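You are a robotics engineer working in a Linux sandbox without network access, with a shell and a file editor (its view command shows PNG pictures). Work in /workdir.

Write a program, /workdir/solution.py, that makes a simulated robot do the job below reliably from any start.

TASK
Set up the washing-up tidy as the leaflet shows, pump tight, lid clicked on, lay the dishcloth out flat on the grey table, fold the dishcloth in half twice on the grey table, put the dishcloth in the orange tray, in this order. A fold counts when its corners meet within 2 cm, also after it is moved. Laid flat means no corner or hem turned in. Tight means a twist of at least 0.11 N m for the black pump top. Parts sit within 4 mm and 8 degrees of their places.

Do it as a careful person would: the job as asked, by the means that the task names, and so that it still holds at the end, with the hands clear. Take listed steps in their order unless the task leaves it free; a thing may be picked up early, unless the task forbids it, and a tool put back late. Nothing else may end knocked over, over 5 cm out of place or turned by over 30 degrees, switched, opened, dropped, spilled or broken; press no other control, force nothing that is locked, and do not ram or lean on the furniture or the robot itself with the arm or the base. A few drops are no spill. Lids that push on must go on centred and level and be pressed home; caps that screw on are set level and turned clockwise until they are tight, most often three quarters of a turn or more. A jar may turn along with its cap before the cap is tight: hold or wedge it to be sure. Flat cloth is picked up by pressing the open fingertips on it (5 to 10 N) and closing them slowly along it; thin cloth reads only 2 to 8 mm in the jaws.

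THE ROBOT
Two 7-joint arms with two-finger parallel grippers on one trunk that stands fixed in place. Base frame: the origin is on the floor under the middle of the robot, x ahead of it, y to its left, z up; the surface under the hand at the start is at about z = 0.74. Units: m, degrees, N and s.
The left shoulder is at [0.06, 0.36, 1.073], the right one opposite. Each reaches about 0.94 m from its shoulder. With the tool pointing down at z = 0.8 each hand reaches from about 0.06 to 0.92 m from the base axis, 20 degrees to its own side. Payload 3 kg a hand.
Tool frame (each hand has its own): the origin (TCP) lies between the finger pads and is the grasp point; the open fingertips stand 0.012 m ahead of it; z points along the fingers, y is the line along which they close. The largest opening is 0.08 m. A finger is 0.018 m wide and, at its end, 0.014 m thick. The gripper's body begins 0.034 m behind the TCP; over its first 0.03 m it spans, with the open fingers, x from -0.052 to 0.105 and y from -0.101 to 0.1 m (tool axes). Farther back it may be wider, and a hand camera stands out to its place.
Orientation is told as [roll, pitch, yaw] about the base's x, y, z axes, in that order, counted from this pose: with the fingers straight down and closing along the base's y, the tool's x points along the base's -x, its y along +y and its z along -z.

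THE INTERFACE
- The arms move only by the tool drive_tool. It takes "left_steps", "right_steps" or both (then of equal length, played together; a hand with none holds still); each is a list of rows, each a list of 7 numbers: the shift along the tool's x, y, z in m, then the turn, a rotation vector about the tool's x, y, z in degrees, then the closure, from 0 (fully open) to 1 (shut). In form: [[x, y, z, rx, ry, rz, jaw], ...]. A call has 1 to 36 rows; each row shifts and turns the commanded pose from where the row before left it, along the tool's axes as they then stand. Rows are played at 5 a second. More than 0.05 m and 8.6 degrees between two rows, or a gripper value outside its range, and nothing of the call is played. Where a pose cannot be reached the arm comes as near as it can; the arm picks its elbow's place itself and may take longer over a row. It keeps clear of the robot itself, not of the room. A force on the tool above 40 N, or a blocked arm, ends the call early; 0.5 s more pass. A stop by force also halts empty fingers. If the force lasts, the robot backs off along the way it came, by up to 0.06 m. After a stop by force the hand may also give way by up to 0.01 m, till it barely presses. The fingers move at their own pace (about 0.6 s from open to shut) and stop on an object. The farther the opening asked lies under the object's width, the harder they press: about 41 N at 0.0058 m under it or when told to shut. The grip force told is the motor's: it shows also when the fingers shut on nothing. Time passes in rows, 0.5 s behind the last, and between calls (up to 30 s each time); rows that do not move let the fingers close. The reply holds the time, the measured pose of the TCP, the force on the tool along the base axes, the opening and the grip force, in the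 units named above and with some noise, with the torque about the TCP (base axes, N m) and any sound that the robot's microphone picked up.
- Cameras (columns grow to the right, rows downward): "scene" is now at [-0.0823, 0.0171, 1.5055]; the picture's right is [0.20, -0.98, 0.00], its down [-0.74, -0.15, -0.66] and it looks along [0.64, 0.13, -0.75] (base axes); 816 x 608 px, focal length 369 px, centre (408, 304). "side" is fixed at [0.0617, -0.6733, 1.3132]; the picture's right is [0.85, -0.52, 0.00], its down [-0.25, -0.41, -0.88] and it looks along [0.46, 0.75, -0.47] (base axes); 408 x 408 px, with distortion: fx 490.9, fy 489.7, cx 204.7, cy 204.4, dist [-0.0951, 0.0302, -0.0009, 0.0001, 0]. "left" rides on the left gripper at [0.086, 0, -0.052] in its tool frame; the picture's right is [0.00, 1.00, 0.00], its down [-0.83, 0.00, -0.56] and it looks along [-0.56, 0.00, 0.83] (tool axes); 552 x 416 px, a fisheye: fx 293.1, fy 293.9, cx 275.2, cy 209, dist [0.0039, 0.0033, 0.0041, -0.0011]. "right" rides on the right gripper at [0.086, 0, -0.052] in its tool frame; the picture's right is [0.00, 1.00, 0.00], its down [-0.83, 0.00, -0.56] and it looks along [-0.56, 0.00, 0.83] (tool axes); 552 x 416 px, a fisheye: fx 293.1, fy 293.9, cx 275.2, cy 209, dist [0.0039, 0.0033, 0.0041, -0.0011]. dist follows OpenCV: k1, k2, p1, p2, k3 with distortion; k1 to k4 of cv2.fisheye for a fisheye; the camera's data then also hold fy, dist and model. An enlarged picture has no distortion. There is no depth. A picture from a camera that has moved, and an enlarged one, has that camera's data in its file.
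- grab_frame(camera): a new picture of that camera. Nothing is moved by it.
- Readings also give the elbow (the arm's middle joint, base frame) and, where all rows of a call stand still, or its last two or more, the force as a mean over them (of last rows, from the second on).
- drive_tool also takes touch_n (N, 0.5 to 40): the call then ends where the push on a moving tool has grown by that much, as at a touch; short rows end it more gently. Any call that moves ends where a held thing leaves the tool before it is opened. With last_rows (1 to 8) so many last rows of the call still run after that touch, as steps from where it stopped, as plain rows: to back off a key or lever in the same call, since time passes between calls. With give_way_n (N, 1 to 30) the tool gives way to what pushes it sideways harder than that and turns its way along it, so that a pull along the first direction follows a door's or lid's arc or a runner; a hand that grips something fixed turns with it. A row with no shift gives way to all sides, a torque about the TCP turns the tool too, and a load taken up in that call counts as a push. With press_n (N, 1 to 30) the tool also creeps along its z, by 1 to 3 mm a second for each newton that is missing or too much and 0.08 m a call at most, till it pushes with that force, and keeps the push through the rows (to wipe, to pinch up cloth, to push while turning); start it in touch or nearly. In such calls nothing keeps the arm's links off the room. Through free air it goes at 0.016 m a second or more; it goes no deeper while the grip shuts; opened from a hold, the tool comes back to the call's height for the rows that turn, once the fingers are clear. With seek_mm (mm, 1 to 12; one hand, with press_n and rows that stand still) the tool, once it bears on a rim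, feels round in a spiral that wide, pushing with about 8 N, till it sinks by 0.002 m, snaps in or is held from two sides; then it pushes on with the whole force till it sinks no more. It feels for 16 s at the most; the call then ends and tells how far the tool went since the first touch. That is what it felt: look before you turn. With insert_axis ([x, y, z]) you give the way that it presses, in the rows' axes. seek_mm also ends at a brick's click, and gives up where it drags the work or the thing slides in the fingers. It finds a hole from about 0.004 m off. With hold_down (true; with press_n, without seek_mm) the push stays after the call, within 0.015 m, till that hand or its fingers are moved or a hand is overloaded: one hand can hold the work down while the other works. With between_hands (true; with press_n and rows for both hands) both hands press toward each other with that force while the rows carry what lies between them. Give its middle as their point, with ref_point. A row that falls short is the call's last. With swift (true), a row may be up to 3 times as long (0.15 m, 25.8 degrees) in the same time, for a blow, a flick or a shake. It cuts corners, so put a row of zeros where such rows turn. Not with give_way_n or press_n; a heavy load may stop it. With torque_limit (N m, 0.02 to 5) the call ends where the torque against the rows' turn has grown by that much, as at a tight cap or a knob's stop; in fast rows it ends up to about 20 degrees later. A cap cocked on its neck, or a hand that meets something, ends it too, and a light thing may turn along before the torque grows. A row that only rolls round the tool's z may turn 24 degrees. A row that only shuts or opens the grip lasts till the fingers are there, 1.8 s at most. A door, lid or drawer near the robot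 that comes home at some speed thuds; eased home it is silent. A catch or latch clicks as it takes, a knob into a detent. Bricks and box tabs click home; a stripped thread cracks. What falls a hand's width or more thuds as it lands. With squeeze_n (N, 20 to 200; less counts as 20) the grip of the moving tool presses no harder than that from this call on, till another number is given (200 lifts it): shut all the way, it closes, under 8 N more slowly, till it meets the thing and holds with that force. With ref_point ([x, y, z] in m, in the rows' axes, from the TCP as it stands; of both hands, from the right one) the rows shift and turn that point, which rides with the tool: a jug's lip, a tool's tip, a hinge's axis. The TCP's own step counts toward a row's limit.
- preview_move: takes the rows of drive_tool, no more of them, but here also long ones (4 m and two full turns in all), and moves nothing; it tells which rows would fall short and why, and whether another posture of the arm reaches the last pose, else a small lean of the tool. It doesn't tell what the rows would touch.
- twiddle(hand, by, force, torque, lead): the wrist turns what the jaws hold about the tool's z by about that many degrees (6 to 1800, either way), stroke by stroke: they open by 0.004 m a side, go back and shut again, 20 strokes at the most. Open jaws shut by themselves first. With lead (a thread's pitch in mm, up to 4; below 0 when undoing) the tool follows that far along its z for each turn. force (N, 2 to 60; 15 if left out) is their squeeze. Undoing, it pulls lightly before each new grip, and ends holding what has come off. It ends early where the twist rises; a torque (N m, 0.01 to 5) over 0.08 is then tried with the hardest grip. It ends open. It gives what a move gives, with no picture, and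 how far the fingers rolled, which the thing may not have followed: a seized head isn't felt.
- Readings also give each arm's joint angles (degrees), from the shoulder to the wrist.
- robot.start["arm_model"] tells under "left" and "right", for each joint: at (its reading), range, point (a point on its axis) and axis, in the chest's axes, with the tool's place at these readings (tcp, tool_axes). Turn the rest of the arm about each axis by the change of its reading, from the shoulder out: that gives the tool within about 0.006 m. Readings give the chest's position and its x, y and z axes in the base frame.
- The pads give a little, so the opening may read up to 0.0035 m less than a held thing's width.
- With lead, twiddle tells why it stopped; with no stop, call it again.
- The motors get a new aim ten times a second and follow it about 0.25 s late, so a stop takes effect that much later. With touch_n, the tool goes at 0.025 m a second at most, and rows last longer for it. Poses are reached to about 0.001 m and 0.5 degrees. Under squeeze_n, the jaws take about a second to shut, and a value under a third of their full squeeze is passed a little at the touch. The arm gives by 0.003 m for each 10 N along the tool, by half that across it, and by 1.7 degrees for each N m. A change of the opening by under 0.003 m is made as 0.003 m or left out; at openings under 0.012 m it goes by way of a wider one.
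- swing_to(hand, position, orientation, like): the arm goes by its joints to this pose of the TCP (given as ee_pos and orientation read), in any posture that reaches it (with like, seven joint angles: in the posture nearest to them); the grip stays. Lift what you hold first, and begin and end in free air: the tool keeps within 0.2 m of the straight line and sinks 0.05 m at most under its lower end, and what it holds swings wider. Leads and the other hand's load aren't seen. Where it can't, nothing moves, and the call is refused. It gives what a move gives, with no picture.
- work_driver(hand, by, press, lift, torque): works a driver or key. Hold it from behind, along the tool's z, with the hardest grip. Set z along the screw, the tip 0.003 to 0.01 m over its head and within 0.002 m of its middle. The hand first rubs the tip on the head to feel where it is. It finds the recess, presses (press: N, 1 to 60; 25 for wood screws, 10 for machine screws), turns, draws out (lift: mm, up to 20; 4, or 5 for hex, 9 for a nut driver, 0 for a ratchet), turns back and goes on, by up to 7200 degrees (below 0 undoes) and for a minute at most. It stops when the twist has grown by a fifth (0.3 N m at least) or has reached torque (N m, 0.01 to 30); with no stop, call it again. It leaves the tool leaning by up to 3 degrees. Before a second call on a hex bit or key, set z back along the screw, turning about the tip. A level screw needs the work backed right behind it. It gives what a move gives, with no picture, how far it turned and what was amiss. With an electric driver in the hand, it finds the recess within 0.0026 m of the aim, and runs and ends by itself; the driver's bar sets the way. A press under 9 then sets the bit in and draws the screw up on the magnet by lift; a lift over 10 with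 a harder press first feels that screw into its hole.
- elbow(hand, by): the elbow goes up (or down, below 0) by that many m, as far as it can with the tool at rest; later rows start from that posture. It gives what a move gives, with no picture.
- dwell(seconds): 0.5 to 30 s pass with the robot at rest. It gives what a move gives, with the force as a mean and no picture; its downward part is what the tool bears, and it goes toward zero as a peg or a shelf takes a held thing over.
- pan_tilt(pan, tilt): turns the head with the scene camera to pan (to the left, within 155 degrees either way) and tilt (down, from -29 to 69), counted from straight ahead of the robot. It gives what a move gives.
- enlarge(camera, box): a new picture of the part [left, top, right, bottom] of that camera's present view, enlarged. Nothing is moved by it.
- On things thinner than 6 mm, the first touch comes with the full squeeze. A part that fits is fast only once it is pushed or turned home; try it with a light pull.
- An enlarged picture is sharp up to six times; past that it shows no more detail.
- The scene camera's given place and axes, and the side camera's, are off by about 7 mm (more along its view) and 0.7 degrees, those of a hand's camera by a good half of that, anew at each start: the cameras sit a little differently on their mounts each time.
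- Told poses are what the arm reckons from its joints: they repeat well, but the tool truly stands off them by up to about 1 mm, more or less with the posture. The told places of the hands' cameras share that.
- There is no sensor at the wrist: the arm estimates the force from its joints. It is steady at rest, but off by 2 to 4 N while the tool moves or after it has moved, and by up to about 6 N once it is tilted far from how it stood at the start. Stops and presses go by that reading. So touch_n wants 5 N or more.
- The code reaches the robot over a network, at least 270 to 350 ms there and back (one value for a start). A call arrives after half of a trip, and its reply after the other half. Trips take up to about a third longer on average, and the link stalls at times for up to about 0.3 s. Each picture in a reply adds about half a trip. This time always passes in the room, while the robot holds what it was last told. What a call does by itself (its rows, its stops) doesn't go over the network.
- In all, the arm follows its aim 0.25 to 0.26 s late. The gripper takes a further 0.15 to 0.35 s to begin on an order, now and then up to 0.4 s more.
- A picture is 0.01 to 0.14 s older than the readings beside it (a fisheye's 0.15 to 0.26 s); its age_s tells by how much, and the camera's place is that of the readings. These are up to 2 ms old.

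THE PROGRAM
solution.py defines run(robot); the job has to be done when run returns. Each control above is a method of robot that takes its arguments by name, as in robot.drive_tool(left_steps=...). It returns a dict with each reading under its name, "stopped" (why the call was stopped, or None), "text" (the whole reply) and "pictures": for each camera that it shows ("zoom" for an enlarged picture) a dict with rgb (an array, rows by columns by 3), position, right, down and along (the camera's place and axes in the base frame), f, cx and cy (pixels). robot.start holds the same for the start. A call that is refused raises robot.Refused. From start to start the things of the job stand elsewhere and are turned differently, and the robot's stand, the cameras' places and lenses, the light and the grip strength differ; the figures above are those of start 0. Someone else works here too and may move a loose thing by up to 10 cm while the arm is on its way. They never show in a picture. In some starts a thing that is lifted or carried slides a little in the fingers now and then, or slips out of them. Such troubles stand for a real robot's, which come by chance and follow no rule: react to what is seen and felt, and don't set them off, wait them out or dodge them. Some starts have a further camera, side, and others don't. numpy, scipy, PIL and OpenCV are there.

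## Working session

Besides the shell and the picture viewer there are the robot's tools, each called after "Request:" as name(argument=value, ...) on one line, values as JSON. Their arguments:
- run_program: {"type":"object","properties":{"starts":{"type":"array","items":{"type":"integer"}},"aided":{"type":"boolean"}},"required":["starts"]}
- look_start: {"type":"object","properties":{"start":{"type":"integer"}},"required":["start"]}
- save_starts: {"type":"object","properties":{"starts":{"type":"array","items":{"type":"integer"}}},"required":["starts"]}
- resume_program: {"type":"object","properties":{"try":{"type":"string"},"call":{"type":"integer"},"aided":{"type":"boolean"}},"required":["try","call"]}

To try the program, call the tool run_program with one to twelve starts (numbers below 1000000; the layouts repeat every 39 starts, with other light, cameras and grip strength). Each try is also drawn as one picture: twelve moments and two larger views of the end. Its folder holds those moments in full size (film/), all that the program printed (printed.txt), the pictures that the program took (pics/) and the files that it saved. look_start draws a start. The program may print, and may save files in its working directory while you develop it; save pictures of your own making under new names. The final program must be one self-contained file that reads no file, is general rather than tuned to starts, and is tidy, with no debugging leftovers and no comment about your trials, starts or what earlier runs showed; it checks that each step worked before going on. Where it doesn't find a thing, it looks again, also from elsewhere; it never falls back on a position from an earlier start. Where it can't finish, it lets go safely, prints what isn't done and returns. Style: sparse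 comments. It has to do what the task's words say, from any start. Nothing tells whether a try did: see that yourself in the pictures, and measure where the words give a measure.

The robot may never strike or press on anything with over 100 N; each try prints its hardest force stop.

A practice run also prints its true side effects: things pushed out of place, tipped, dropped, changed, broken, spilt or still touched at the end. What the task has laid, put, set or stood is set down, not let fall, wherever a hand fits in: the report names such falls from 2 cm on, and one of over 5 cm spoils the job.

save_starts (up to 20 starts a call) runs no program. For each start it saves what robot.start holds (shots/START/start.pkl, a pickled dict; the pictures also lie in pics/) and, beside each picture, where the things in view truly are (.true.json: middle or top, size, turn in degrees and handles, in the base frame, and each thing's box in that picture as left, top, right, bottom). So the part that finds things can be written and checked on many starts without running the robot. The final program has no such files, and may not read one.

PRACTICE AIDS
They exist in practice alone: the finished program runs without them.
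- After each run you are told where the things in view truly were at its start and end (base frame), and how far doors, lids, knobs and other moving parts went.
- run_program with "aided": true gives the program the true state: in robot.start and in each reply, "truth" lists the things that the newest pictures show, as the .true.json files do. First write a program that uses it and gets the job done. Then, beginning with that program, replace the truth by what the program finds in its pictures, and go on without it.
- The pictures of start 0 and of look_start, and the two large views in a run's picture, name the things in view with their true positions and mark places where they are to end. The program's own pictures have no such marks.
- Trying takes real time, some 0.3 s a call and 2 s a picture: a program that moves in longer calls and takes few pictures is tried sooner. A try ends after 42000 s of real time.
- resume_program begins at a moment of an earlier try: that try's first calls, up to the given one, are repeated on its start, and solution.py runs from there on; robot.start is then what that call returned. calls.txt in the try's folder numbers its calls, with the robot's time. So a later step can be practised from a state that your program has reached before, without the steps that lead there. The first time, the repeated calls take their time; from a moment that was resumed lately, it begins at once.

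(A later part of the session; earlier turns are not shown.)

```bash
cd /workdir; cat src/d_parts.py
```

```text
# ---------------------------------------------------------------- seeing the parts

def hoop(radius, z, x=0.0, count=24):
    return radius * heading(np.arange(count) * 360 / count) + (x, 0, z)


def frame(length, width, z, count=40):
    square = hoop(1, 0, count=count)
    return square / np.abs(square).max(-1, keepdims=True) * (length / 2, width / 2, 0) + z * UP


def edge(bright, dark, weight=1.0):
    return [('contrast', bright, weight / 2), ('contrast', dark, -weight / 2)]


def rim(radius, z):
    return edge(hoop(radius, z, count=36), np.vstack([hoop(radius - 0.003, z), hoop(radius + 0.003, z)]), 1.5)


SIDES = (90, -90)


def flank(radius, low, high, angles=(145, 180, 215)):
    """Points on the upper side of a lying cylinder."""
    return np.array([radius * heading(a) + z * UP for a in angles for z in np.linspace(low, high, 7)])


def tin_section(grown):
    return np.vstack([flank(0.022 + grown, 0.005, 0.07, SIDES), lattice([0], np.linspace(-0.017, 0.017, 4), [-grown, 0.075 + grown])])


# How each thing looks: (map, points in the thing's frame, weight).
LOOKS = {
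    'base': [('wood', frame(0.206, 0.07, 0.022), 0.5), ('wood', frame(0.236, 0.1, 0.01), -0.3),
             *edge(*(np.vstack([hoop(r + side, 0.022, x) for x, r in WELLS.values()]) for side in (0.0013, -0.0013)))],
    'bottle': [('red', hoop(0.019, 0.076), 0.5), ('dark', hoop(0.006, 0.0993), 0.3), *edge(hoop(0.0117, 0.0993), hoop(0.009, 0.0993))],
    'dish': [('cream', hoop(0.0265, 0.028), 0.3), ('wood', hoop(0.032, 0.028), -0.1), *rim(0.0265, 0.028)],
    'tin': [('cream', hoop(0.012, 0.075), -0.3), ('dark', hoop(0.012, 0.075), 0.2), *rim(0.0205, 0.075)],
    'lid': [('wood', hoop(0.02, 0.017), 0.7), ('wood', hoop(0.028, 0.012), -0.5), ('dark', hoop(0.008, 0.017), -0.5),
            *edge(hoop(0.0212, 0.017), hoop(0.0238, 0.017))],
    'brush': [('wood', np.vstack([hoop(0.019, 0.03), hoop(0.012, 0.058)]), 0.5), ('wood', hoop(0.031, 0.02), -0.3), ('red', hoop(0.012, 0.058), -0.5),
              *edge(hoop(0.0148, 0.058), hoop(0.0172, 0.058), 0.4)],
    'block': [('wood', frame(0.043, 0.043, 0.056), 0.7), ('wood', frame(0.064, 0.064, 0.04), -0.4), ('dark', hoop(0.0015, 0.056), 0.3),
              *edge(frame(0.0454, 0.0454, 0.056), frame(0.0506, 0.0506, 0.056))],
    'pump head': [('black', np.vstack([hoop(0.012, 0.054, count=8), hoop(0.012, 0.063, count=8), hoop(0.005, 0.086, count=6)]), 0.6),
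                  ('black', lattice([0.016, 0.023, 0.03], [0], [0.086]), 0.15)],
    'tray': [('wood', frame(0.18, 0.23, 0.022), 1), ('wood', frame(0.21, 0.26, 0.012), -0.5), *edge(frame(0.187, 0.237, 0.022, 80), frame(0.193, 0.243, 0.022, 80), 0.5)],
    'lying bottle': [('red', np.vstack([flank(0.025, 0.004, 0.076), flank(0.012, 0.09, 0.096)[::3]]), 0.6), ('red', flank(0.032, 0.004, 0.074, SIDES), -0.2),
                     ('red', flank(0.02, 0.09, 0.1, SIDES), -0.15)],
    'lying brush': [('wood', np.vstack([flank(0.022, 0.003, 0.03, (130, 180, 230)), flank(0.014, 0.042, 0.06)]), 0.6), ('red', flank(0.02, 0.003, 0.06), -0.4),
                    ('wood', np.vstack([flank(0.023, 0.04, 0.06, SIDES), flank(0.03, 0.003, 0.03, SIDES)]), -0.4)],
    'lying tin': [('wood', flank(0.022, 0.005, 0.07), -0.5), ('dark', flank(0.022, 0.005, 0.07), -0.3), *edge(tin_section(-0.003), tin_section(0.003), 0.8),
                  ('sharp', tin_section(0), 0.4), ('sharp', tin_section(0.007), -0.3)]}
LOOKS['pump'] = LOOKS['pump head'] + [('contrast', lattice([0], [0], np.linspace(0.003, 0.035, 8)), 0.25)]
LOOKS.update({name + ' well': edge(hoop(r + 0.0013, 0.022, count=48), hoop(r - 0.0013, 0.022, count=48)) for name, (_, r) in WELLS.items()})
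# Cylinders whose outlines show: (foot, axis, radius, length, weight), with a negative weight for a bright one.
SHAPES = {'pump head': [((0, 0, 0.0503), UP, 0.0166, 0.0157, 0.5), ((0, 0, 0.081), UP, 0.0094, 0.0085, 0.35), ((0.008, 0, 0.0862), heading(0), 0.004, 0.0255, 0.45)]}
SHAPES['pump'] = SHAPES['pump head'] + [((0, 0, 0), UP, 0.003, 0.045, -0.4)]
# Turned parts as (height, radius), and the maps that tell their skylines: (map, distance outside the skyline, weight).
PROFILES = {'bottle': [(0, 0.025), (0.072, 0.025), (0.082, 0.021), (0.087, 0.0128), (0.0993, 0.0128)], 'tin': [(0, 0.022), (0.075, 0.022)],
            'brush': [(0, 0.0235), (0.022, 0.0213), (0.0225, 0.0227), (0.032, 0.0227), (0.038, 0.011), (0.05, 0.016), (0.058, 0.016), (0.064, 0.009)]}
SKYLINES = {'brush': [('wood', -0.001, 0.5), ('wood', 0.002, -0.5), ('sharp', 0, 0.2)], 'lying bottle': [('red', -0.002, 0.5), ('red', 0.002, -0.5), ('sharp', 0, 0.2)],
            'lying tin': [('contrast', -0.0015, 0.4), ('contrast', 0.002, -0.4), ('sharp', 0, 0.5), ('sharp', 0.004, -0.3)]}
SKYLINES['lying brush'] = SKYLINES['brush']
YAW_STEPS = {'base': np.arange(0, 360, 4.0), 'block': np.arange(0, 90, 10.0), 'tray': np.arange(0, 180, 5.0)}
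LEAST_FIT = {'base': 0.6, 'bottle': 0.9, 'dish': 0.6, 'tin': 0.6, 'lid': 0.6, 'block': 0.6, 'brush': 0.78, 'pump': 0.95, 'tray': 0.7,
             'pump head': 0.66, 'lying bottle': 0.76, 'lying brush': 0.84, 'lying tin': 0.55}


def outline(eye, foot, axis, radius, low, high):
    """Points round a cylinder as it shows from `eye`, for many poses at once."""
    height = ((eye - foot) * axis).sum(-1, keepdims=True)
    near = eye - foot - height * axis
    graze = np.arccos(np.minimum(radius / norm(near), 1))[:, None]
    arc, line = np.linspace(-0.8, 0.8, int(2 + 500 * radius)), np.linspace(low, high, int(3 + 200 * (high - low)))[1:-1]
    ends = [np.where(facing, np.pi + (np.pi - graze) * arc, graze * arc) for facing in (height < low, height > high)]
    angles = np.hstack(ends + [side * graze * np.ones_like(line) for side in (1, -1)])[..., None]
    along = vec(np.full_like(arc, low), np.full_like(arc, high), line, line)[:, None]
    near, axis = unit(near)[:, None], axis[:, None]
    return foot[:, None] + along * axis + radius * (np.cos(angles) * near + np.sin(angles) * np.cross(axis, near))


def skyline(profile, eye, grown):
    """Where sight lines from `eye` graze a turned part that has grown by so much; all in the part's frame."""
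    z, radius = np.transpose(profile) + [[0], [grown]]
    z[[0, -1]] += -grown, grown
    z = np.sort(z)
    points = np.vstack([hoop(np.interp(height, z, radius), height, count=60) for height in np.union1d(z, np.linspace(z[0], z[-1], 20))])
    rays = points[:, None] + np.linspace(-0.05, 0.05, 40)[:, None] * unit(points - eye)[:, None]
    return points[(norm(rays[..., :2]) > np.interp(rays[..., 2], z, radius, 0, 0) - 0.0002).all(1)]


def shades(rgb):
    return np.log(cv2.GaussianBlur(rgb, (0, 0), 0.7) + 4)


class Sight(View):
    """A picture turned into maps of what its pixels look like; `grey` is the table's shade."""

    def __init__(self, picture, holder, mount, grey):
        super().__init__(picture, holder, mount)
        shade = shades(self.rgb) - grey
        red, _, blue = np.moveaxis(cv2.GaussianBlur(shade - shade[..., 1:2], (0, 0), 1), -1, 0)
        light, pixels = shade.mean(-1), self.focal[0] / (self.pos[2] - TABLE - 0.02)
        ramp = lambda value, low, high: np.clip((value - low) / (high - low), 0, 1).astype(np.float32)
        smooth = cv2.GaussianBlur(light, (0, 0), 0.0006 * pixels)
        around = np.minimum(cv2.morphologyEx(smooth, cv2.MORPH_CLOSE, np.ones((int(0.075 * pixels),) * 2, np.uint8)), 0)
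        self.maps = {'light': light.astype(np.float32), 'wood': ramp(red - blue, 0.15, 0.3), 'red': ramp(red, 0.24, 0.32), 'dark': ramp(-light, 0.4, 0.8),
                     'cream': ramp(red - blue, 0.02, 0.1), 'black': ramp(around - light, 0.3, 0.7) * ramp(np.hypot(red, blue), 0.25, 0.12),
                     'sharp': np.tanh(np.hypot(*np.gradient(smooth)) * 0.001 * pixels / 0.06).astype(np.float32),
                     'contrast': np.tanh((smooth - cv2.GaussianBlur(light, (0, 0), 0.003 * pixels)) / 0.1).astype(np.float32)}

    def match(self, name, pos, axes):
        """How well the thing would fit at each of these poses."""
        eye = (self.pos - pos[0]) @ axes[0]
        looks = LOOKS[name] + [(kind, skyline(PROFILES[name.split()[-1]], eye, grown), weight) for kind, grown, weight in SKYLINES.get(name, ())]
        looks = [(kind, points @ np.swapaxes(axes, -1, -2) + pos[:, None], weight) for kind, points, weight in looks]
        for foot, axis, radius, length, weight in SHAPES.get(name, ()):
            looks += edge(*(outline(self.pos, pos + axes @ foot, axes @ axis, radius + d, -d, length + d) for d in (0.0012, -0.0012)), weight)
        return sum(weight * self.sample(points, self.maps[kind]).mean(-1) for kind, points, weight in looks)


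def scan(name, sights, centre, half, turns, taken=(), lift=0.0, slack=0.006):
    """Free poses on a grid that fit better than those round them, the best first; each picture may be off by `slack`."""
    step = 0.002
    grid, planes, totals = ground_grid(centre, half, step), {}, []
    barred = -9.0 * (clearance(taken, balls(grid.reshape(-1, 3) + 0.005 * UP)[:, None]) < 0.008).reshape(grid.shape[:2])
    size = 2 * int(max(norm(points).max() for _, points, _ in LOOKS[name]) / step) + 5
    for axes in turns:
        kernels = {}
        for kind, points, weight in LOOKS[name]:
            for x, y, z in points @ axes.T:
                kernel = kernels.setdefault((kind, round((z + lift) / 0.004) * 0.004), np.zeros((size, size), np.float32))
                kernel[size // 2 - round(x / step), size // 2 - round(y / step)] += weight / len(points)
        total = barred
        for n, sight in enumerate(sights):
            fit = 0
            for (kind, z), kernel in kernels.items():
                if (n, kind, z) not in planes:
                    planes[n, kind, z] = sight.sample(ground_grid(centre + z * UP, half + size // 2 * step, step), sight.maps[kind])
                fit = fit + cv2.matchTemplate(planes[n, kind, z], kernel, cv2.TM_CCORR)
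            total = total + cv2.dilate(fit, disc(round(slack / step))) + 0.05 * fit
        totals.append(total.astype(np.float32))
    best, turn = np.max(totals, 0), np.argmax(totals, 0)
    peaks = sorted(zip(*np.nonzero(best == ndimage.maximum_filter(best, 21))), key=lambda peak: -best[peak])
    return [Pose(grid[peak] + lift * UP, turns[turn[peak]]) for peak in peaks[:6]]


def settle(name, sights, pose, reach, turn=0.0):
    """The pose nearby that fits best, and how well it fits."""
    random, pivot = np.random.default_rng(0), COLLAR * UP * (name == 'pump') + 0.04 * UP * (name != 'pump' and lies(pose))
    name = guise(name, pose)
    spread, count = vec(reach, reach, turn), 500 if turn else 250
    tries = spread * random.uniform(-1, 1, (6 * count, 3))
    for _ in range(9):
        axes = spin(tries[:, 2:] * UP) @ pose.axes
        pos = on(pose, pivot) + tries * (1, 1, 0) - axes @ pivot
        fit = np.mean([sight.match(name, pos, axes) for sight in sights], 0)
        best, spread = tries[np.argsort(-fit)[:10]], spread * 0.6
        tries = np.vstack([best, np.repeat(best, count // 10, 0) + spread * random.normal(0, 0.25, (count, 3))])
    return Pose(pos[fit.argmax()], axes[fit.argmax()]), fit.max()


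def lies(pose):
    return pose.axes[2, 2] < 0.7


def guise(name, pose):
    """The entry of LOOKS that suits the pose."""
    if name == 'pump':
        return name if lies(pose) else 'pump head'
    return 'lying ' + name if lies(pose) else name


def middle_of(name, pose):
    return on(pose, ROUND[name][-1][-1] / 2 * UP)


def toppled(name, middle, yaw):
    """A round part on its side, with its top toward `yaw`."""
    return Pose(at_height(middle, TABLE + ROUND[name][0][0]) - ROUND[name][-1][-1] / 2 * heading(yaw), spin(yaw * UP) @ spin([0, 90, 0]))


def lying(collar, yaw, side, tipped):
    """A pump with its head toward `yaw` and its spout to one side; it rests on its collar or has tipped onto its head."""
    tilt, roll, height = (107.3, 78, 0.0188) if tipped else (90, 66, 0.017)
    axes = spin(yaw * UP) @ spin([0, tilt, 0]) @ spin(side * roll * UP)
    return Pose(at_height(collar, TABLE + height) - COLLAR * axes[:, 2], axes)


def light_steps(sight, start, across, along):
    """Places on a line over the table top, and how the light rises there on most lines beside it."""
    places = start + np.arange(0, 0.3, 0.0005)[:, None] * across
    light = np.median(sight.sample(places[:, None] + np.linspace(0, 1, 60)[:, None] * along, sight.maps['light']), 1)
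    return places, ndimage.gaussian_filter1d(light, 2, order=1)


class Eyes:
    """Finds things with the left hand's camera."""

    def __init__(self, body, room):
        self.body, self.room, self.hand = body, room, body.left
        self.mount, self.grey = np.zeros(6), None

    def look(self, wide=False):
        reply = self.body.call('grab_frame', camera='left') if wide else self.body.call('enlarge', camera='left', box=[110, 0, 440, 295])
        picture = reply['pictures']['left' if wide else 'zoom']
        if self.grey is None:
            view = View(picture)
            self.grey = np.median(view.sample(ground_grid(vec(0.58, 0.22, TABLE), 0.12, 0.005), shades(view.rgb)), (0, 1))
        return Sight(picture, self.hand.axes, self.mount, self.grey)

    def visit(self, target, distance, leans=(0, 10, 20), yaws=np.arange(-180, 180, 15.0)):
        solids = self.room.solids()
        self.hand.other.park(solids)
        self.hand.swing(self.hand.stations(viewpoints(target, distance, leans, yaws), solids, self.hand.gap, 0.0), solids)
        return self.look()

    def explore(self):
        """Finds the table and all that is on it, and how the camera sits on its mount."""
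        room = self.room
        first = self.visit(vec(0.48, 0.3, TABLE), 0.5, yaws=(0, -15, 15))
        self.find_edges(first)
        self.survey(calibrate=True)
        first.correct(self.mount)
        self.find_edges(first)
        self.find_tray()
        self.find_cloth(vec(room.front + 0.26, room.wall - 0.5, TABLE))

    def find_edges(self, sight):
        places, rise = light_steps(sight, vec(0.2, 0.05, TABLE), heading(0), vec(0, 0.45, 0))
        steps = np.flatnonzero((rise > 0.035) & (rise == ndimage.maximum_filter1d(rise, 21)))
        if not len(steps):
            raise Trouble('the front edge of the table is not in view')
        self.room.front = places[steps[-1], 0]
        places, rise = light_steps(sight, vec(self.room.front + 0.02, 0.45, TABLE), heading(90), vec(0.25, 0, 0))
        self.room.wall = places[rise.argmin(), 1] + 0.01
        log('edges %.4f %.4f' % (self.room.front, self.room.wall))  #DEV

    def find_tray(self):
        room = self.room
        places = [vec(room.front + x, room.wall - y, TABLE) for x, y in ((0.24, 0.72), (0.42, 0.76), (0.2, 0.6))]
        places.insert(0, room.things['tray'].pos if 'tray' in room.things else places[0])
        for centre, yaw in zip(places, (-45, 0, -30, -60)):
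            sight = self.visit(centre, 0.5, (0, 10, 20, 30, 40, 50), yaw + np.array([0, 15, -15, 30, -30]))
            pose, fit = settle('tray', [sight], scan('tray', [sight], centre, 0.2, spin(YAW_STEPS['tray'][:, None] * UP), slack=0.002)[0], 0.006, 4)
            told('tray', pose, fit)  #DEV
            if fit > LEAST_FIT['tray']:
                room.things['tray'] = pose
                return pose
        raise Trouble('the tray is not in view')

    def find_cloth(self, centre):
        room = self.room
        places = [centre] + [vec(room.front + x, room.wall - y, TABLE) for y in (0.55, 0.75, 0.3) for x in (0.3, 0.05)]
        for _ in range(8):
            centre = places.pop(0) if places else centre
            try:
                outline = Outline(self.visit(centre, 0.47, (0, 10, 20, 30)), centre)
            except Trouble:
                continue
            room.cloth = outline.spheres()
            told_cloth(outline)  #DEV
            if outline.whole:
                return outline
            places.insert(0, outline.centre)
        raise Trouble('cannot find the dishcloth')

    def survey(self, calibrate=False):
        """Finds the base and the parts that are not yet in it, from three sides."""
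        room = self.room
        lost = [name for name in ('base', 'bottle', 'dish', 'tin', 'lid', 'block', 'brush', 'pump') if name not in room.fitted]
        for inset, yaws in ((0.25, (0, 80, -150)), (0.4, (-45, 45, -110)), (0.18, (-20, 110, -90))):
            centre, sights = vec(room.front + 0.23, room.wall - inset, TABLE), []
            for distance, leans, yaw in zip((0.5, 0.46, 0.46), ((0, 10, 20), (15, 5, 25), (10, 0, 20)), yaws):
                try:
                    sights.append(self.visit(centre, distance, leans, yaw + np.array([0, 15, -15, 30, -30])))
                except Trouble:
                    continue
            if len(sights) < 1 + calibrate:
                continue
            if calibrate:
                self.find_parts(sights, lost, centre)
                self.calibrate(sights)
            lost, calibrate = self.find_parts(sights, lost, centre), False
            if not lost:
                return self.find_mouth(sights)
        raise Trouble('cannot find the ' + ', '.join(lost))

    def find_mouth(self, sights):
        """Looks closer at a lying tin, and tells its dark mouth from its bottom."""
        tin = self.room.things['tin']
        if lies(tin):
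            with suppress(Trouble):
                sights = sights + [self.visit(middle_of('tin', tin), 0.35)]
            tin = settle('tin', sights, tin, 0.01, 40)[0]
            told('tin', tin, 9)  #DEV
            middle, yaws = middle_of('tin', tin), bearing(tin.axes[:, 2]) + np.array([0, 180])
            facing = lambda sight, yaw: unit(sight.pos - middle - 0.0375 * heading(yaw)) @ heading(yaw)
            with suppress(Trouble):
                sights = sights + [self.visit(middle, 0.3, (45, 35, 25, 15), lattice(yaws, (0, 20, -20, 40, -40)).sum(1))]
            sight, yaw = max(((sight, yaw) for sight in sights for yaw in yaws), key=lambda view: facing(*view))
            light = sight.sample(on(toppled('tin', middle, yaw), hoop(0.006, 0.075))[None], sight.maps['light']).mean()
            log('   mouth light %.2f at %.0f facing %.2f' % (light, yaw, facing(sight, yaw)))  #DEV
            self.room.things['tin'] = toppled('tin', middle, yaw + 180 * (light > -0.8))

    def find_parts(self, sights, names, centre):
        """Searches round `centre`; gives the names of the things that do not show."""
        room, lost = self.room, []
        taken = [half_space(vec(room.front, 0, 0), AHEAD), half_space(vec(0, room.wall, 0), -LEFT)]
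        taken += [solid for name, pose in room.things.items() if name not in names + room.fitted for solid in solids_of(name, pose)]
        for name in names:
            found = [settle(name, sights, guess, 0.008 + 0.004 * lies(guess), {'base': 4, 'block': 10, 'pump': 20}.get(name, 15 * lies(guess)))
                     for guess in self.guesses(name, sights, centre, taken)]
            hidden = [bool(room.fitted) if name == 'base' else name != 'pump' and pose.pos[2] > TABLE + 0.003 and not lies(pose) for pose, _ in found]
            fits = [fit / LEAST_FIT[guise(name, pose)] / (0.65 if partly else 1) for (pose, fit), partly in zip(found, hidden)]
            if name in room.lifted or name == 'base': log('   guesses', [(guise(name, p), round(f, 2)) for p, f in found][:9])  #DEV
            pose, fit = found[np.argmax(fits)][0], max(fits)
            told(name, pose, fit)  #DEV
            if fit > 1 or name not in room.things:
                room.place(name, pose)
            if fit > 0.8:
                taken += solids_of(name, pose)
            if fit <= 1:
                lost.append(name)
        return lost

    def guesses(self, name, sights, centre, taken):
        """Rough poses of a thing: where it stands or lies free, and in or on its seat."""
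        room = self.room
        taken = taken + ([] if name == 'base' else [half_space((room.leaflet_foot() + 0.02) * AHEAD, -AHEAD)])
        if name == 'pump':
            turns = [lying(centre, yaw, side, False).axes for yaw in range(0, 360, 15) for side in (1, -1)]
            rough = scan(name, sights, centre, 0.31, turns, taken, 0.017, 0.004)[0]
            poses = [lying(on(rough, COLLAR * UP), bearing(rough.axes[:, 2]), side, tipped) for side in (1, -1) for tipped in (False, True)]
            poses += [upright(room.things['block'].pos + 0.006 * UP, yaw) for yaw in range(0, 360, 40)]
        elif name == 'base' and room.fitted:
            known = room.things[name]
            poses = [known] + scan(name, sights, known.pos, 0.12, spin(np.arange(-40, 41, 4)[:, None] * UP) @ known.axes, taken)[:1]
        else:
            poses = scan(name, sights, centre, 0.29, spin(YAW_STEPS.get(name, np.zeros(1))[:, None] * UP), taken)[:1]
        if name == room.offered:
            poses += [upright(room.seat(name) + high * UP, yaw) for high in (0, PARTS[name].rim) for yaw in range(0, 360, 40 if name == 'pump' else 360)]
        if name in room.lifted and 'lying ' + name in LOOKS:
            turns = [toppled(name, centre, yaw).axes for yaw in range(0, 180 if name == 'tin' else 360, 15)]
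            rough = scan('lying ' + name, sights, centre, 0.31, turns, taken + [cluster(room.cloth)], ROUND[name][0][0], 0.004)
            ways = [(pose, 0) for pose in rough] if name == 'tin' else [(rough[0], 0), (rough[0], 180)]
            poses += [toppled(name, middle_of(name, pose), bearing(pose.axes[:, 2]) + turn) for pose, turn in ways]
        return poses

    def calibrate(self, sights):
        """The mount for which all pictures agree on where the rims are."""
        things = self.room.things
        rims = {**{name + ' well': (upright(on(things['base'], (x, 0, 0))), 0.022) for name, (x, _) in WELLS.items()},
                **{name: (things[name], ROUND[name][-1][-1]) for name in ('bottle', 'dish', 'tin', 'lid')}}
        heights = np.array([TABLE + top for _, top in rims.values()])
        found = [[settle(name, [sight], pose, 0.012) for name, (pose, _) in rims.items()] for sight in sights]
        pixels = [sight.project(np.array([at_height(pose.pos, z) for (pose, _), z in zip(row, heights)])) for sight, row in zip(sights, found)]
        trust = np.array([[fit > LEAST_FIT.get(name, 0.4) for name, (_, fit) in zip(rims, row)] for row in found])[..., None] + 1e-6

        def misfit(mount):
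            for sight in sights:
                sight.correct(mount)
            places = np.array([sight.on_plane(p, heights)[:, :2] for sight, p in zip(sights, pixels)])
            spacing = (norm(places[:, 0] - places[:, 2]) - WELLS['tin'][0] + WELLS['bottle'][0]) * trust[:, 0, 0] * trust[:, 2, 0]
            return vec((trust * (places - (trust * places).sum(0) / trust.sum(0))).ravel() / 0.0004, spacing / 0.0002, mount / usual)

        usual = np.repeat([0.004, 0.4], 3)
        self.mount = least_squares(misfit, np.zeros(6), x_scale=usual, loss='soft_l1').x
        log('mount', self.mount * np.repeat([1000, 1], 3), 'rms %.2f' % np.sqrt(np.mean(misfit(self.mount) ** 2)), 'trusted', trust.sum().round())  #DEV
        for sight in sights:
            sight.correct(self.mount)

    def confirm(self, name, pose, reach=0.012, turn=0.0, share=1.0, sights=None):
        """The thing's pose, if it is about where it is expected."""
        found, fit = settle(name, sights or [self.look(wide=True)], pose, reach, turn)
        told(name, found, fit, pose)  #DEV
        if fit < share * LEAST_FIT[guise(name, pose)] or norm(found.pos - pose.pos) > 2 * reach:
            raise Trouble(f'the {name} is not where it was')
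        return found
```

```bash
cd /workdir; cat src/f_tidy.py
```

```text
# ---------------------------------------------------------------- setting up the tidy

YAWS = np.arange(-180, 180, 10.0)
RISE = 0.12
# The widths by which a lying part can be held, and where along it.
WAISTS = {'bottle': {0.05: (0.012, 0.04, 0.066), 0.026: (0.092,)}, 'pump': {0.034: (COLLAR,)}, 'brush': {0.032: (0.05,), 0.047: (0.022,)},
          'tin': {0.044: (0.01, 0.038, 0.065)}}
PROBES = np.array(sorted((0.0013 * (i * heading(0) + j * heading(60)) for i, j in lattice(range(-4, 5), range(-4, 5))), key=lambda p: norm(p * (1, 1.3, 0))))[1:31]


def holder_of(name):
    return STACKED[name][0] if name in STACKED else 'base'


def tool_on(pose, grip):
    return Pose(on(pose, grip.pos), pose.axes @ grip.axes)


def glares(name, pose):
    """The shine on a lying tin hides its outline from close by."""
    return name == 'tin' and lies(pose)


def opening(name, pose, width):
    return width + (0.034 if glares(name, pose) else 0.02)


def grip_yaws(name, pose):
    if lies(pose):
        level = bearing(np.cross(UP, pose.axes[:, 2]) @ pose.axes) + 90
        return level, level + 180
    return YAWS[np.abs(wrap(YAWS, 180)) <= 40] if name == 'pump' else YAWS


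class Tidy:
    """The left hand sets up the tidy. A grip is the tool's pose in the frame of the part."""

    def __init__(self, body, room, eyes):
        self.body, self.room, self.eyes, self.hand = body, room, eyes, body.left
        self.origin, self.failures, self.random = None, 0, np.random.default_rng(0)

    def work(self):
        for name in PARTS:
            self.insist(self.fit, name)
            if name == 'pump':
                self.insist(self.screw_down)
        self.insist(self.click_lid)

    def insist(self, step, *arguments):
        for self.failures in range(8):
            try:
                return step(*arguments)
            except Trouble as trouble:
                log('TROUBLE', trouble)  #DEV
                self.withdraw()
                if self.failures == 7:
                    raise trouble
                self.eyes.survey()

    def withdraw(self):
        """Sets down what is held where it came from, lets go and lifts the hand."""
        hand = self.hand
        if self.origin:
            hand.set_gap(0)
        if self.origin and hand.gap > 0.003:
            hand.move(at_height(hand.pos, max(hand.pos[2], TABLE + 0.17)))
            hand.swing([self.origin], self.room.solids())
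            self.lower(self.origin.pos, 0.01)
        self.let_go()
        hand.move(at_height(hand.pos, max(hand.pos[2], TABLE + 0.2)), step=0.02)

    def reach(self, pos, axes=None):
        if self.hand.move(pos, axes, touch_n=8)['stopped']:
            raise Trouble('something is in the way')

    def lower(self, pos, slowly):
        """Goes down till the held part bears; gives how far above `pos` that is."""
        if not self.hand.move(pos + slowly * UP, touch_n=8)['stopped']:
            self.hand.move(pos - 0.006 * UP, touch_n=6, step=0.005)
        log('   short by %.4f' % (self.hand.pos[2] - pos[2]))  #DEV
        return self.hand.pos[2] - pos[2]

    def feel_in(self, pos, rim):
        """Tries places round `pos`, lifting in between so as to drag nothing, till the part goes into its seat."""
        hand = self.hand
        level = hand.pos[2]
        for offset in PROBES @ spin(bearing(hand.axes[:, 1]) * UP - 90 * UP).T:
            stops = [at_height(hand.aim.pos, level + 0.0025)] + [at_height(pos + offset, level + z) for z in (0.0025, 0.0025, 0, -0.0025, -0.005, -0.007)]
            self.body.play({hand: [(stop, hand.aim.axes, hand.jaw) for stop in stops]}, touch_n=6)
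            if hand.pos[2] < level - min(0.4 * rim, 0.004):
                return self.lower(pos + offset, min(hand.pos[2] - pos[2], 0.004))
        return level - pos[2]

    def let_go(self):
        """Opens a little; at the height of the pump, wide enough to clear its spout."""
        hand = self.hand
        hand.move(hand.pos + 0.0005 * UP)
        hand.set_gap(OPEN if hand.pos[2] > TABLE + 0.1 else min(hand.gap + 0.011, OPEN))
        self.origin, hand.load = None, np.zeros((0, 4))

    def picks(self, name, grips, width):
        pose = self.room.things[name]
        options = [(*tool_on(pose, grip), self.random.uniform(0, self.failures), grip) for grip in grips]
        return self.hand.stations(options, self.room.solids(name), opening(name, pose, width), RISE, 0.0015, near=solids_of(name, pose))

    def puts(self, name, grip):
        room, holder, seat = self.room, holder_of(name), self.room.seat(name)
        options = [(*tool_on(upright(seat, yaw), grip), 0, grip) for yaw in YAWS]
        gap, rise = (OPEN, 0.09) if name == 'pump' else (PARTS[name].width + 0.008, TABLE + 0.12 - seat[2])
        return self.hand.stations(options, room.solids(name, holder), gap, rise, 0.0015, near=solids_of(holder, room.things[holder]))

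    def free_spots(self):
        return lattice(self.room.front + np.arange(0.09, 0.33, 0.035), self.room.wall - np.arange(0.13, 0.5, 0.04), [TABLE])

    def stands(self, name, grip):
        solids, spots = self.room.solids(name), self.free_spots()
        spaces = clearance(solids[1:], balls(spots + 0.02 * UP, ROUND[name][0][0])[:, None])
        options = [(*tool_on(upright(spot, yaw), grip), crowding(space / 4), grip) for spot, space in zip(spots, spaces) if space > 0.015 for yaw in YAWS[::3]]
        return self.hand.stations(options, solids, PARTS[name].width + 0.012, RISE, keep=150)

    def plan(self, name):
        """How awkward the best grip is that also serves to put the part down, and its stations."""
        pose, part, best = self.room.things[name], PARTS[name], (99, None)
        for rank, lean in enumerate((45, 55, 35, 65, 75) if lies(pose) else (0, 10, 20, 30, 40, 50, 60)):
            for pitch, height in lattice(list({lean, -lean}), part.grips):
                extra = rank + 30 * (height - part.grips[0])
                if extra + 0.5 > best[0]:
                    continue
                if name in ('dish', 'lid', 'pump') and not lies(pose):
                    height += 0.009 * np.sin(np.radians(lean)) + 0.004 * (name == 'pump')
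                picks = self.picks(name, [Pose(height * UP, tool_axes(yaw, pitch)) for yaw in grip_yaws(name, pose)], part.width)
                puts = picks and (self.stands if lies(pose) and name != 'pump' else self.puts)(name, picks[0].tag)
                if puts and extra + picks[0].cost + puts[0].cost < best[0]:
                    best = extra + picks[0].cost + puts[0].cost, picks
                    log('PLAN', name, round(best[0], 1), pitch, round(height, 4), 'room %.4f %.4f' % (picks[0].room, puts[0].room))  #DEV
        return best

    def pick(self, name, stations, width):
        hand, room, pose = self.hand, self.room, self.room.things[name]
        if not stations:
            raise Trouble(f'the {name} cannot be reached')
        hand.set_gap(opening(name, pose, width))
        station = hand.swing(stations, room.solids())
        self.reach(station.pos + 0.07 * UP)
        if not glares(name, pose):
            pose = self.eyes.confirm(name, pose, turn=10 * (name == 'pump' or lies(pose)))
        grip = station.tag
        pos, axes = tool_on(pose, grip)
        hand.move(pos + 0.06 * UP, axes)
        self.reach(pos)
        hand.set_gap(0)
        log('   gap', hand.gap)  #DEV
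        if abs(hand.gap + 0.0013 - width) > 0.0035:
            raise Trouble(f'the grip on the {name} has missed')
        self.origin = station._replace(pos=pos, axes=axes, above=pos + RISE * UP)
        hand.load = spheres_of(name, Pose(-grip.pos @ grip.axes, grip.axes.T))
        del room.things[name]
        room.lifted.add(name)
        if hand.move(pos + RISE * UP, step=0.02)['stopped'] or hand.gap < width - 0.008:
            raise Trouble(f'the {name} has slipped')
        return grip

    def carry(self, name, stations, level=None):
        width = self.hand.gap
        station = self.hand.swing(stations, self.room.solids(), level)
        if self.hand.gap < 0.75 * width:
            raise Trouble(f'the {name} has slipped')
        return station

    def set_down(self, name, stations):
        station = self.carry(name, stations)
        log('PLAN set down', station.pos, round(station.cost, 1))  #DEV
        self.lower(station.pos, 0.012)
        self.let_go()
        self.hand.move(at_height(self.hand.pos, station.above[2]))
        self.eyes.survey()

    def fit(self, name):
        hand, room, part = self.hand, self.room, PARTS[name]
        if norm(room.things[name].pos - room.seat(name)) < 0.004:
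            return room.fitted.append(name)
        if lies(room.things[name]) and self.plan(name)[0] > 8 + 3 * self.failures:
            self.lay_free(name)
        if lies(room.things[name]) and name != 'pump':
            self.set_down(name, self.stands(name, self.pick(name, self.plan(name)[1], part.width)))
            if lies(room.things[name]):
                raise Trouble(f'the {name} does not stand')
        grip = self.pick(name, self.plan(name)[1], part.width)
        station = self.carry(name, self.puts(name, grip), None if name == 'pump' else 12)
        seat = self.find_seat(name)
        pos, room.offered, self.body.heard = seat + grip.pos, name, ''
        hand.move(at_height(pos, hand.aim.pos[2]))
        short = self.lower(pos, part.rim + 0.006)
        if 0.55 * part.rim < short < part.rim + 0.008:
            short = self.feel_in(pos, part.rim)
        if not -0.0045 < short < 0.55 * part.rim:
            raise Trouble(f'the {name} does not go into its place')
        if name in ('pump', 'lid'):
            hand.press(*((8, 5) if name == 'pump' else (21, 10)))
        self.let_go()
        room.things[name] = upright(at_height(hand.pos, seat[2]), bearing((hand.axes @ grip.axes.T)[:, 0]))
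        hand.move(at_height(hand.pos, station.above[2]))
        self.eyes.confirm(name, room.things[name], 0.004, 15 * (name == 'pump'), 0.6)
        room.fitted.append(name)

    def find_seat(self, name):
        """Looks past the held part; where that hides too much, the holder stays where it was last seen."""
        room, holder, sights = self.room, holder_of(name), [self.eyes.look(wide=True)]
        with suppress(Trouble):
            known = room.things[holder]
            seen = self.eyes.confirm(holder, known, turn=5 * (holder == 'base'), sights=sights)
            if name != 'pump' or norm(seen.pos - known.pos) > 0.005:
                room.place(holder, seen)
        if holder != 'base':
            return room.seat(name)
        well, fit = settle(name + ' well', sights, upright(at_height(room.seat(name), TABLE)), 0.002)
        told(name + ' well', well, fit, upright(at_height(room.seat(name), TABLE)))  #DEV
        return well.pos + WELL_FLOOR * UP if fit > 0.35 else room.seat(name)

    def lay_free(self, name):
        """A lying part that cannot be taken as needed is taken in any other way and laid down in the open."""
        hand, room, part, pose = self.hand, self.room, PARTS[name], self.room.things[name]
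        tops = heading(bearing(UP @ pose.axes) + np.arange(-30, 31, 15))
        holds = {width: [Pose(z * UP + 0.004 * top, tool_axes(bearing(top) + flip, pitch)) for z in heights for top in tops for flip in (0, 180)
                         for pitch in range(-120, 121, 15)] for width, heights in WAISTS[name].items()}
        if name == 'pump':
            sides = [(side, axis) for side in tops for axis in (UP, -UP)]
            holds[0.04] = [Pose(0.07 * UP + 0.0165 * side + shift * np.cross(side, UP), np.c_[np.cross(side, axis), axis, -side])
                           for side, axis in sides for shift in (0, 0.005, -0.005)]
            holds[0.006] = [Pose(z * UP + 0.003 * side, spin(pitch * np.cross(side, UP)) @ np.c_[axis, np.cross(axis, side), -side])
                            for side, axis in sides for z in (0.03, 0.015) for pitch in (0, 17, -17, 35)]
        choices = [(self.picks(name, [g for g in grips if (pose.axes @ g.axes)[2, 2] < -0.75], width), width) for width, grips in holds.items()]
        stations, width = min(choices, key=lambda c: c[0][0].cost + 2 * (c[1] < 0.01) if c[0] else 99)
        grip = self.pick(name, stations, width)
        solids = room.solids()[1:]
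        places = [lying(spot, yaw, np.sign(pose.axes[2, 1]), False) if name == 'pump' else toppled(name, spot, yaw)
                  for spot in self.free_spots() for yaw in YAWS[::3]]
        again = [(*tool_on(place, Pose(part.grips[0] * UP, tool_axes(yaw, pitch))), 0, place) for place in places
                 if clearance(solids, spheres_of(name, place)) > 0.015 for yaw in grip_yaws(name, place) for pitch in (45, -45)]
        again = hand.stations(again, room.solids(), part.width + 0.02, RISE, 0.0015, keep=150)
        options = [(*tool_on(s.tag, grip), s.cost + crowding(clearance(solids, spheres_of(name, s.tag)) / 4), grip) for s in again]
        log('PLAN relay', width)  #DEV
        self.set_down(name, hand.stations(options, solids, width + 0.015, RISE))

    def plan_strokes(self):
        """Stations at the pump from which the hand can turn it clockwise by a quarter turn."""
        hand, room = self.hand, self.room
        pos = room.things['pump'].pos + 0.065 * UP
        solids, best = room.solids('pump', 'bottle'), (99, None)
        turns = spin(np.r_[0:-91:-10][:, None] * UP)[:, None]
        for rank, pitch in enumerate((0, 15, -15, 30, -30)):
            stations = best[0] > rank + 1 and hand.stations([(pos, tool_axes(yaw, pitch), 0, None) for yaw in YAWS], solids, OPEN, 0.07)
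            if not stations:
                continue
            axes = turns @ np.array([s.axes for s in stations])
            q, fine = hand.chain.follow(np.array([s.q for s in stations]), np.broadcast_to(pos, axes.shape[:-1]), axes)
            space = np.minimum(clearance(solids, carried(np.vstack([PALM, finger_spheres(OPEN)]), pos, axes)), clearance(solids, hand.chain.spheres(q)) / 2).min(0)
            cost = (np.array([s.cost for s in stations]) + rank + crowding(space) + 99 * ((space < 0.002) | ~fine.all(0))
                    + np.maximum(15 - hand.chain.leeway(q).min(0), 0) / 5 + np.maximum(45 - q[..., 3].min(0), 0) / 10)
            if cost.min() < best[0]:
                best = cost.min(), [stations[i] for i in np.argsort(cost) if cost[i] < 99]
                log('PLAN strokes', round(best[0], 1), pitch, round(bearing(-best[1][0].axes[:, 0])))  #DEV
        if not best[1]:
            raise Trouble('there is no room to turn the pump')
        return best[1]

    def stroke(self, station, most, force=0, parts=1):
        """Grips the collar clear of the spout and turns it clockwise by up to `most`; gives the angle and the mean twist."""
        hand, pump = self.hand, self.room.things['pump']
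        grip, notch = at_height(pump.pos, station.pos[2]), 2.5
        knuckles = balls(lattice([-0.009, 0, 0.009], [-0.029, 0.029], [-0.012, -0.018, -0.024]), 0.004)
        fingers = np.vstack([finger_spheres(gap) for gap in (0.034, 0.046, 0.058)] + [knuckles, PALM])
        free = clearance(solids_of('pump', pump)[-1:], carried(fingers, grip, spin(np.arange(0, 360, notch)[:, None] * UP) @ station.axes)) > 0.001
        late = lambda turned: next((n for n in range(36) if free[turned - n]), 99)
        most = max(round(most / notch), 1)
        if late(0) > 36:
            raise Trouble('the spout is in the way')
        turn = notch * max(range(1, min(36 - late(0), most) + 1), key=lambda n: 1.01 * n - late(n) * (n < most))
        way = hand.path(grip + 0.012 * UP, spin(-notch * late(0) * UP) @ station.axes, turn=8.4)
        self.body.play({hand: way + hand.path(grip, start=way[-1])})
        hand.set_gap(0)
        if not 0.03 < hand.gap < 0.0345:
            raise Trouble('the grip on the pump has missed')
        rest, twists = hand.force[2], []
        for _ in range(3 if force > 15 else force > 0):
            if hand.force[2] - rest < force - 2:
                hand.move(hand.aim.pos - GIVE * (force - hand.force[2] + rest) * UP, count=2)
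        for _ in range(parts):
            if hand.move(axes=spin(-turn / parts * UP) @ hand.aim.axes, turn=8.4)['stopped']:
                raise Trouble('the pump jams')
            twists.append(hand.torque[2])
        log('   stroke late %.0f turn %.0f force %.0f twist %.2f z %.4f' % (notch * late(0), turn, hand.force[2], np.mean(twists), hand.pos[2]))  #DEV
        self.room.things['pump'] = Pose(pump.pos, spin(-turn * UP) @ pump.axes)
        self.body.play({hand: [(grip, hand.aim.axes, 1), (grip, hand.aim.axes, 0)]})
        return turn, np.mean(twists)

    def find_pump(self, station, screwed=0.0):
        """Looks at the pump on the bottle; gives how far its spout is anticlockwise of where the leaflet shows it."""
        room, sights = self.room, []
        self.hand.move(station.above)
        for turn in (-80, 0):
            self.hand.move(station.above, spin(turn * UP) @ station.axes, turn=8.4)
            sights.append(self.eyes.look(wide=True))
        known = room.things['pump']
        seen = self.eyes.confirm('pump', Pose(known.pos - screwed * UP, known.axes), 0.005, 60, sights=sights)
        pump = Pose(known.pos if norm(seen.pos[:2] - known.pos[:2]) < 0.004 else seen.pos + screwed * UP, seen.axes)
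        room.things['base'] = self.eyes.confirm('base', room.things['base'], turn=8, share=0.5, sights=sights)
        room.things.update(pump=pump, bottle=upright(at_height(pump.pos, TABLE + WELL_FLOOR)))
        return wrap(bearing(pump.axes[:, 0]) - bearing(room.things['base'].axes[:, 0]) + 90)

    def screw_down(self):
        """Pressed into its well, the bottle holds against the twist; unpressed, it turns along till the spout points right."""
        self.hand.set_gap(OPEN)
        station = self.hand.swing(self.plan_strokes(), self.room.solids())
        self.find_pump(station)
        turned = 0
        while turned < 600:
            turned += self.stroke(station, 90, 10 if turned < 400 else 22)[0]
        for force in (30, 31, 32):
            twist = self.stroke(station, 45, force, 6)[1] - self.stroke(station, 45, 0, 6)[1]
            log('   twist %.2f' % twist)  #DEV
            if twist > 0.12:
                break
        for _ in range(4):
            rest = self.find_pump(station, 0.004)
            log('   spout off %.0f' % rest)  #DEV
            if abs(rest) < 5:
                break
            rest = rest % 360 - 14 * (rest % 360 > 40)
            while rest > 1.5:
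                rest -= self.stroke(station, rest)[0]

    def click_lid(self):
        hand, room = self.hand, self.room
        for force in (30, 35):
            if 'snap' in self.body.heard:
                return
            hand.set_gap(0.012)
            options = [(room.things['lid'].pos + 0.029 * UP, tool_axes(yaw, pitch), abs(pitch) / 10, None) for yaw in YAWS for pitch in (0, 15, -15, 30, -30)]
            station = hand.swing(hand.stations(options, room.solids('lid', 'tin'), 0.012, 0.07), room.solids())
            lid = self.eyes.confirm('lid', room.things['lid'], share=0.6)
            self.lower(lid.pos + 0.029 * UP, 0.01)
            hand.press(force, 12)
            hand.move(station.above)
```

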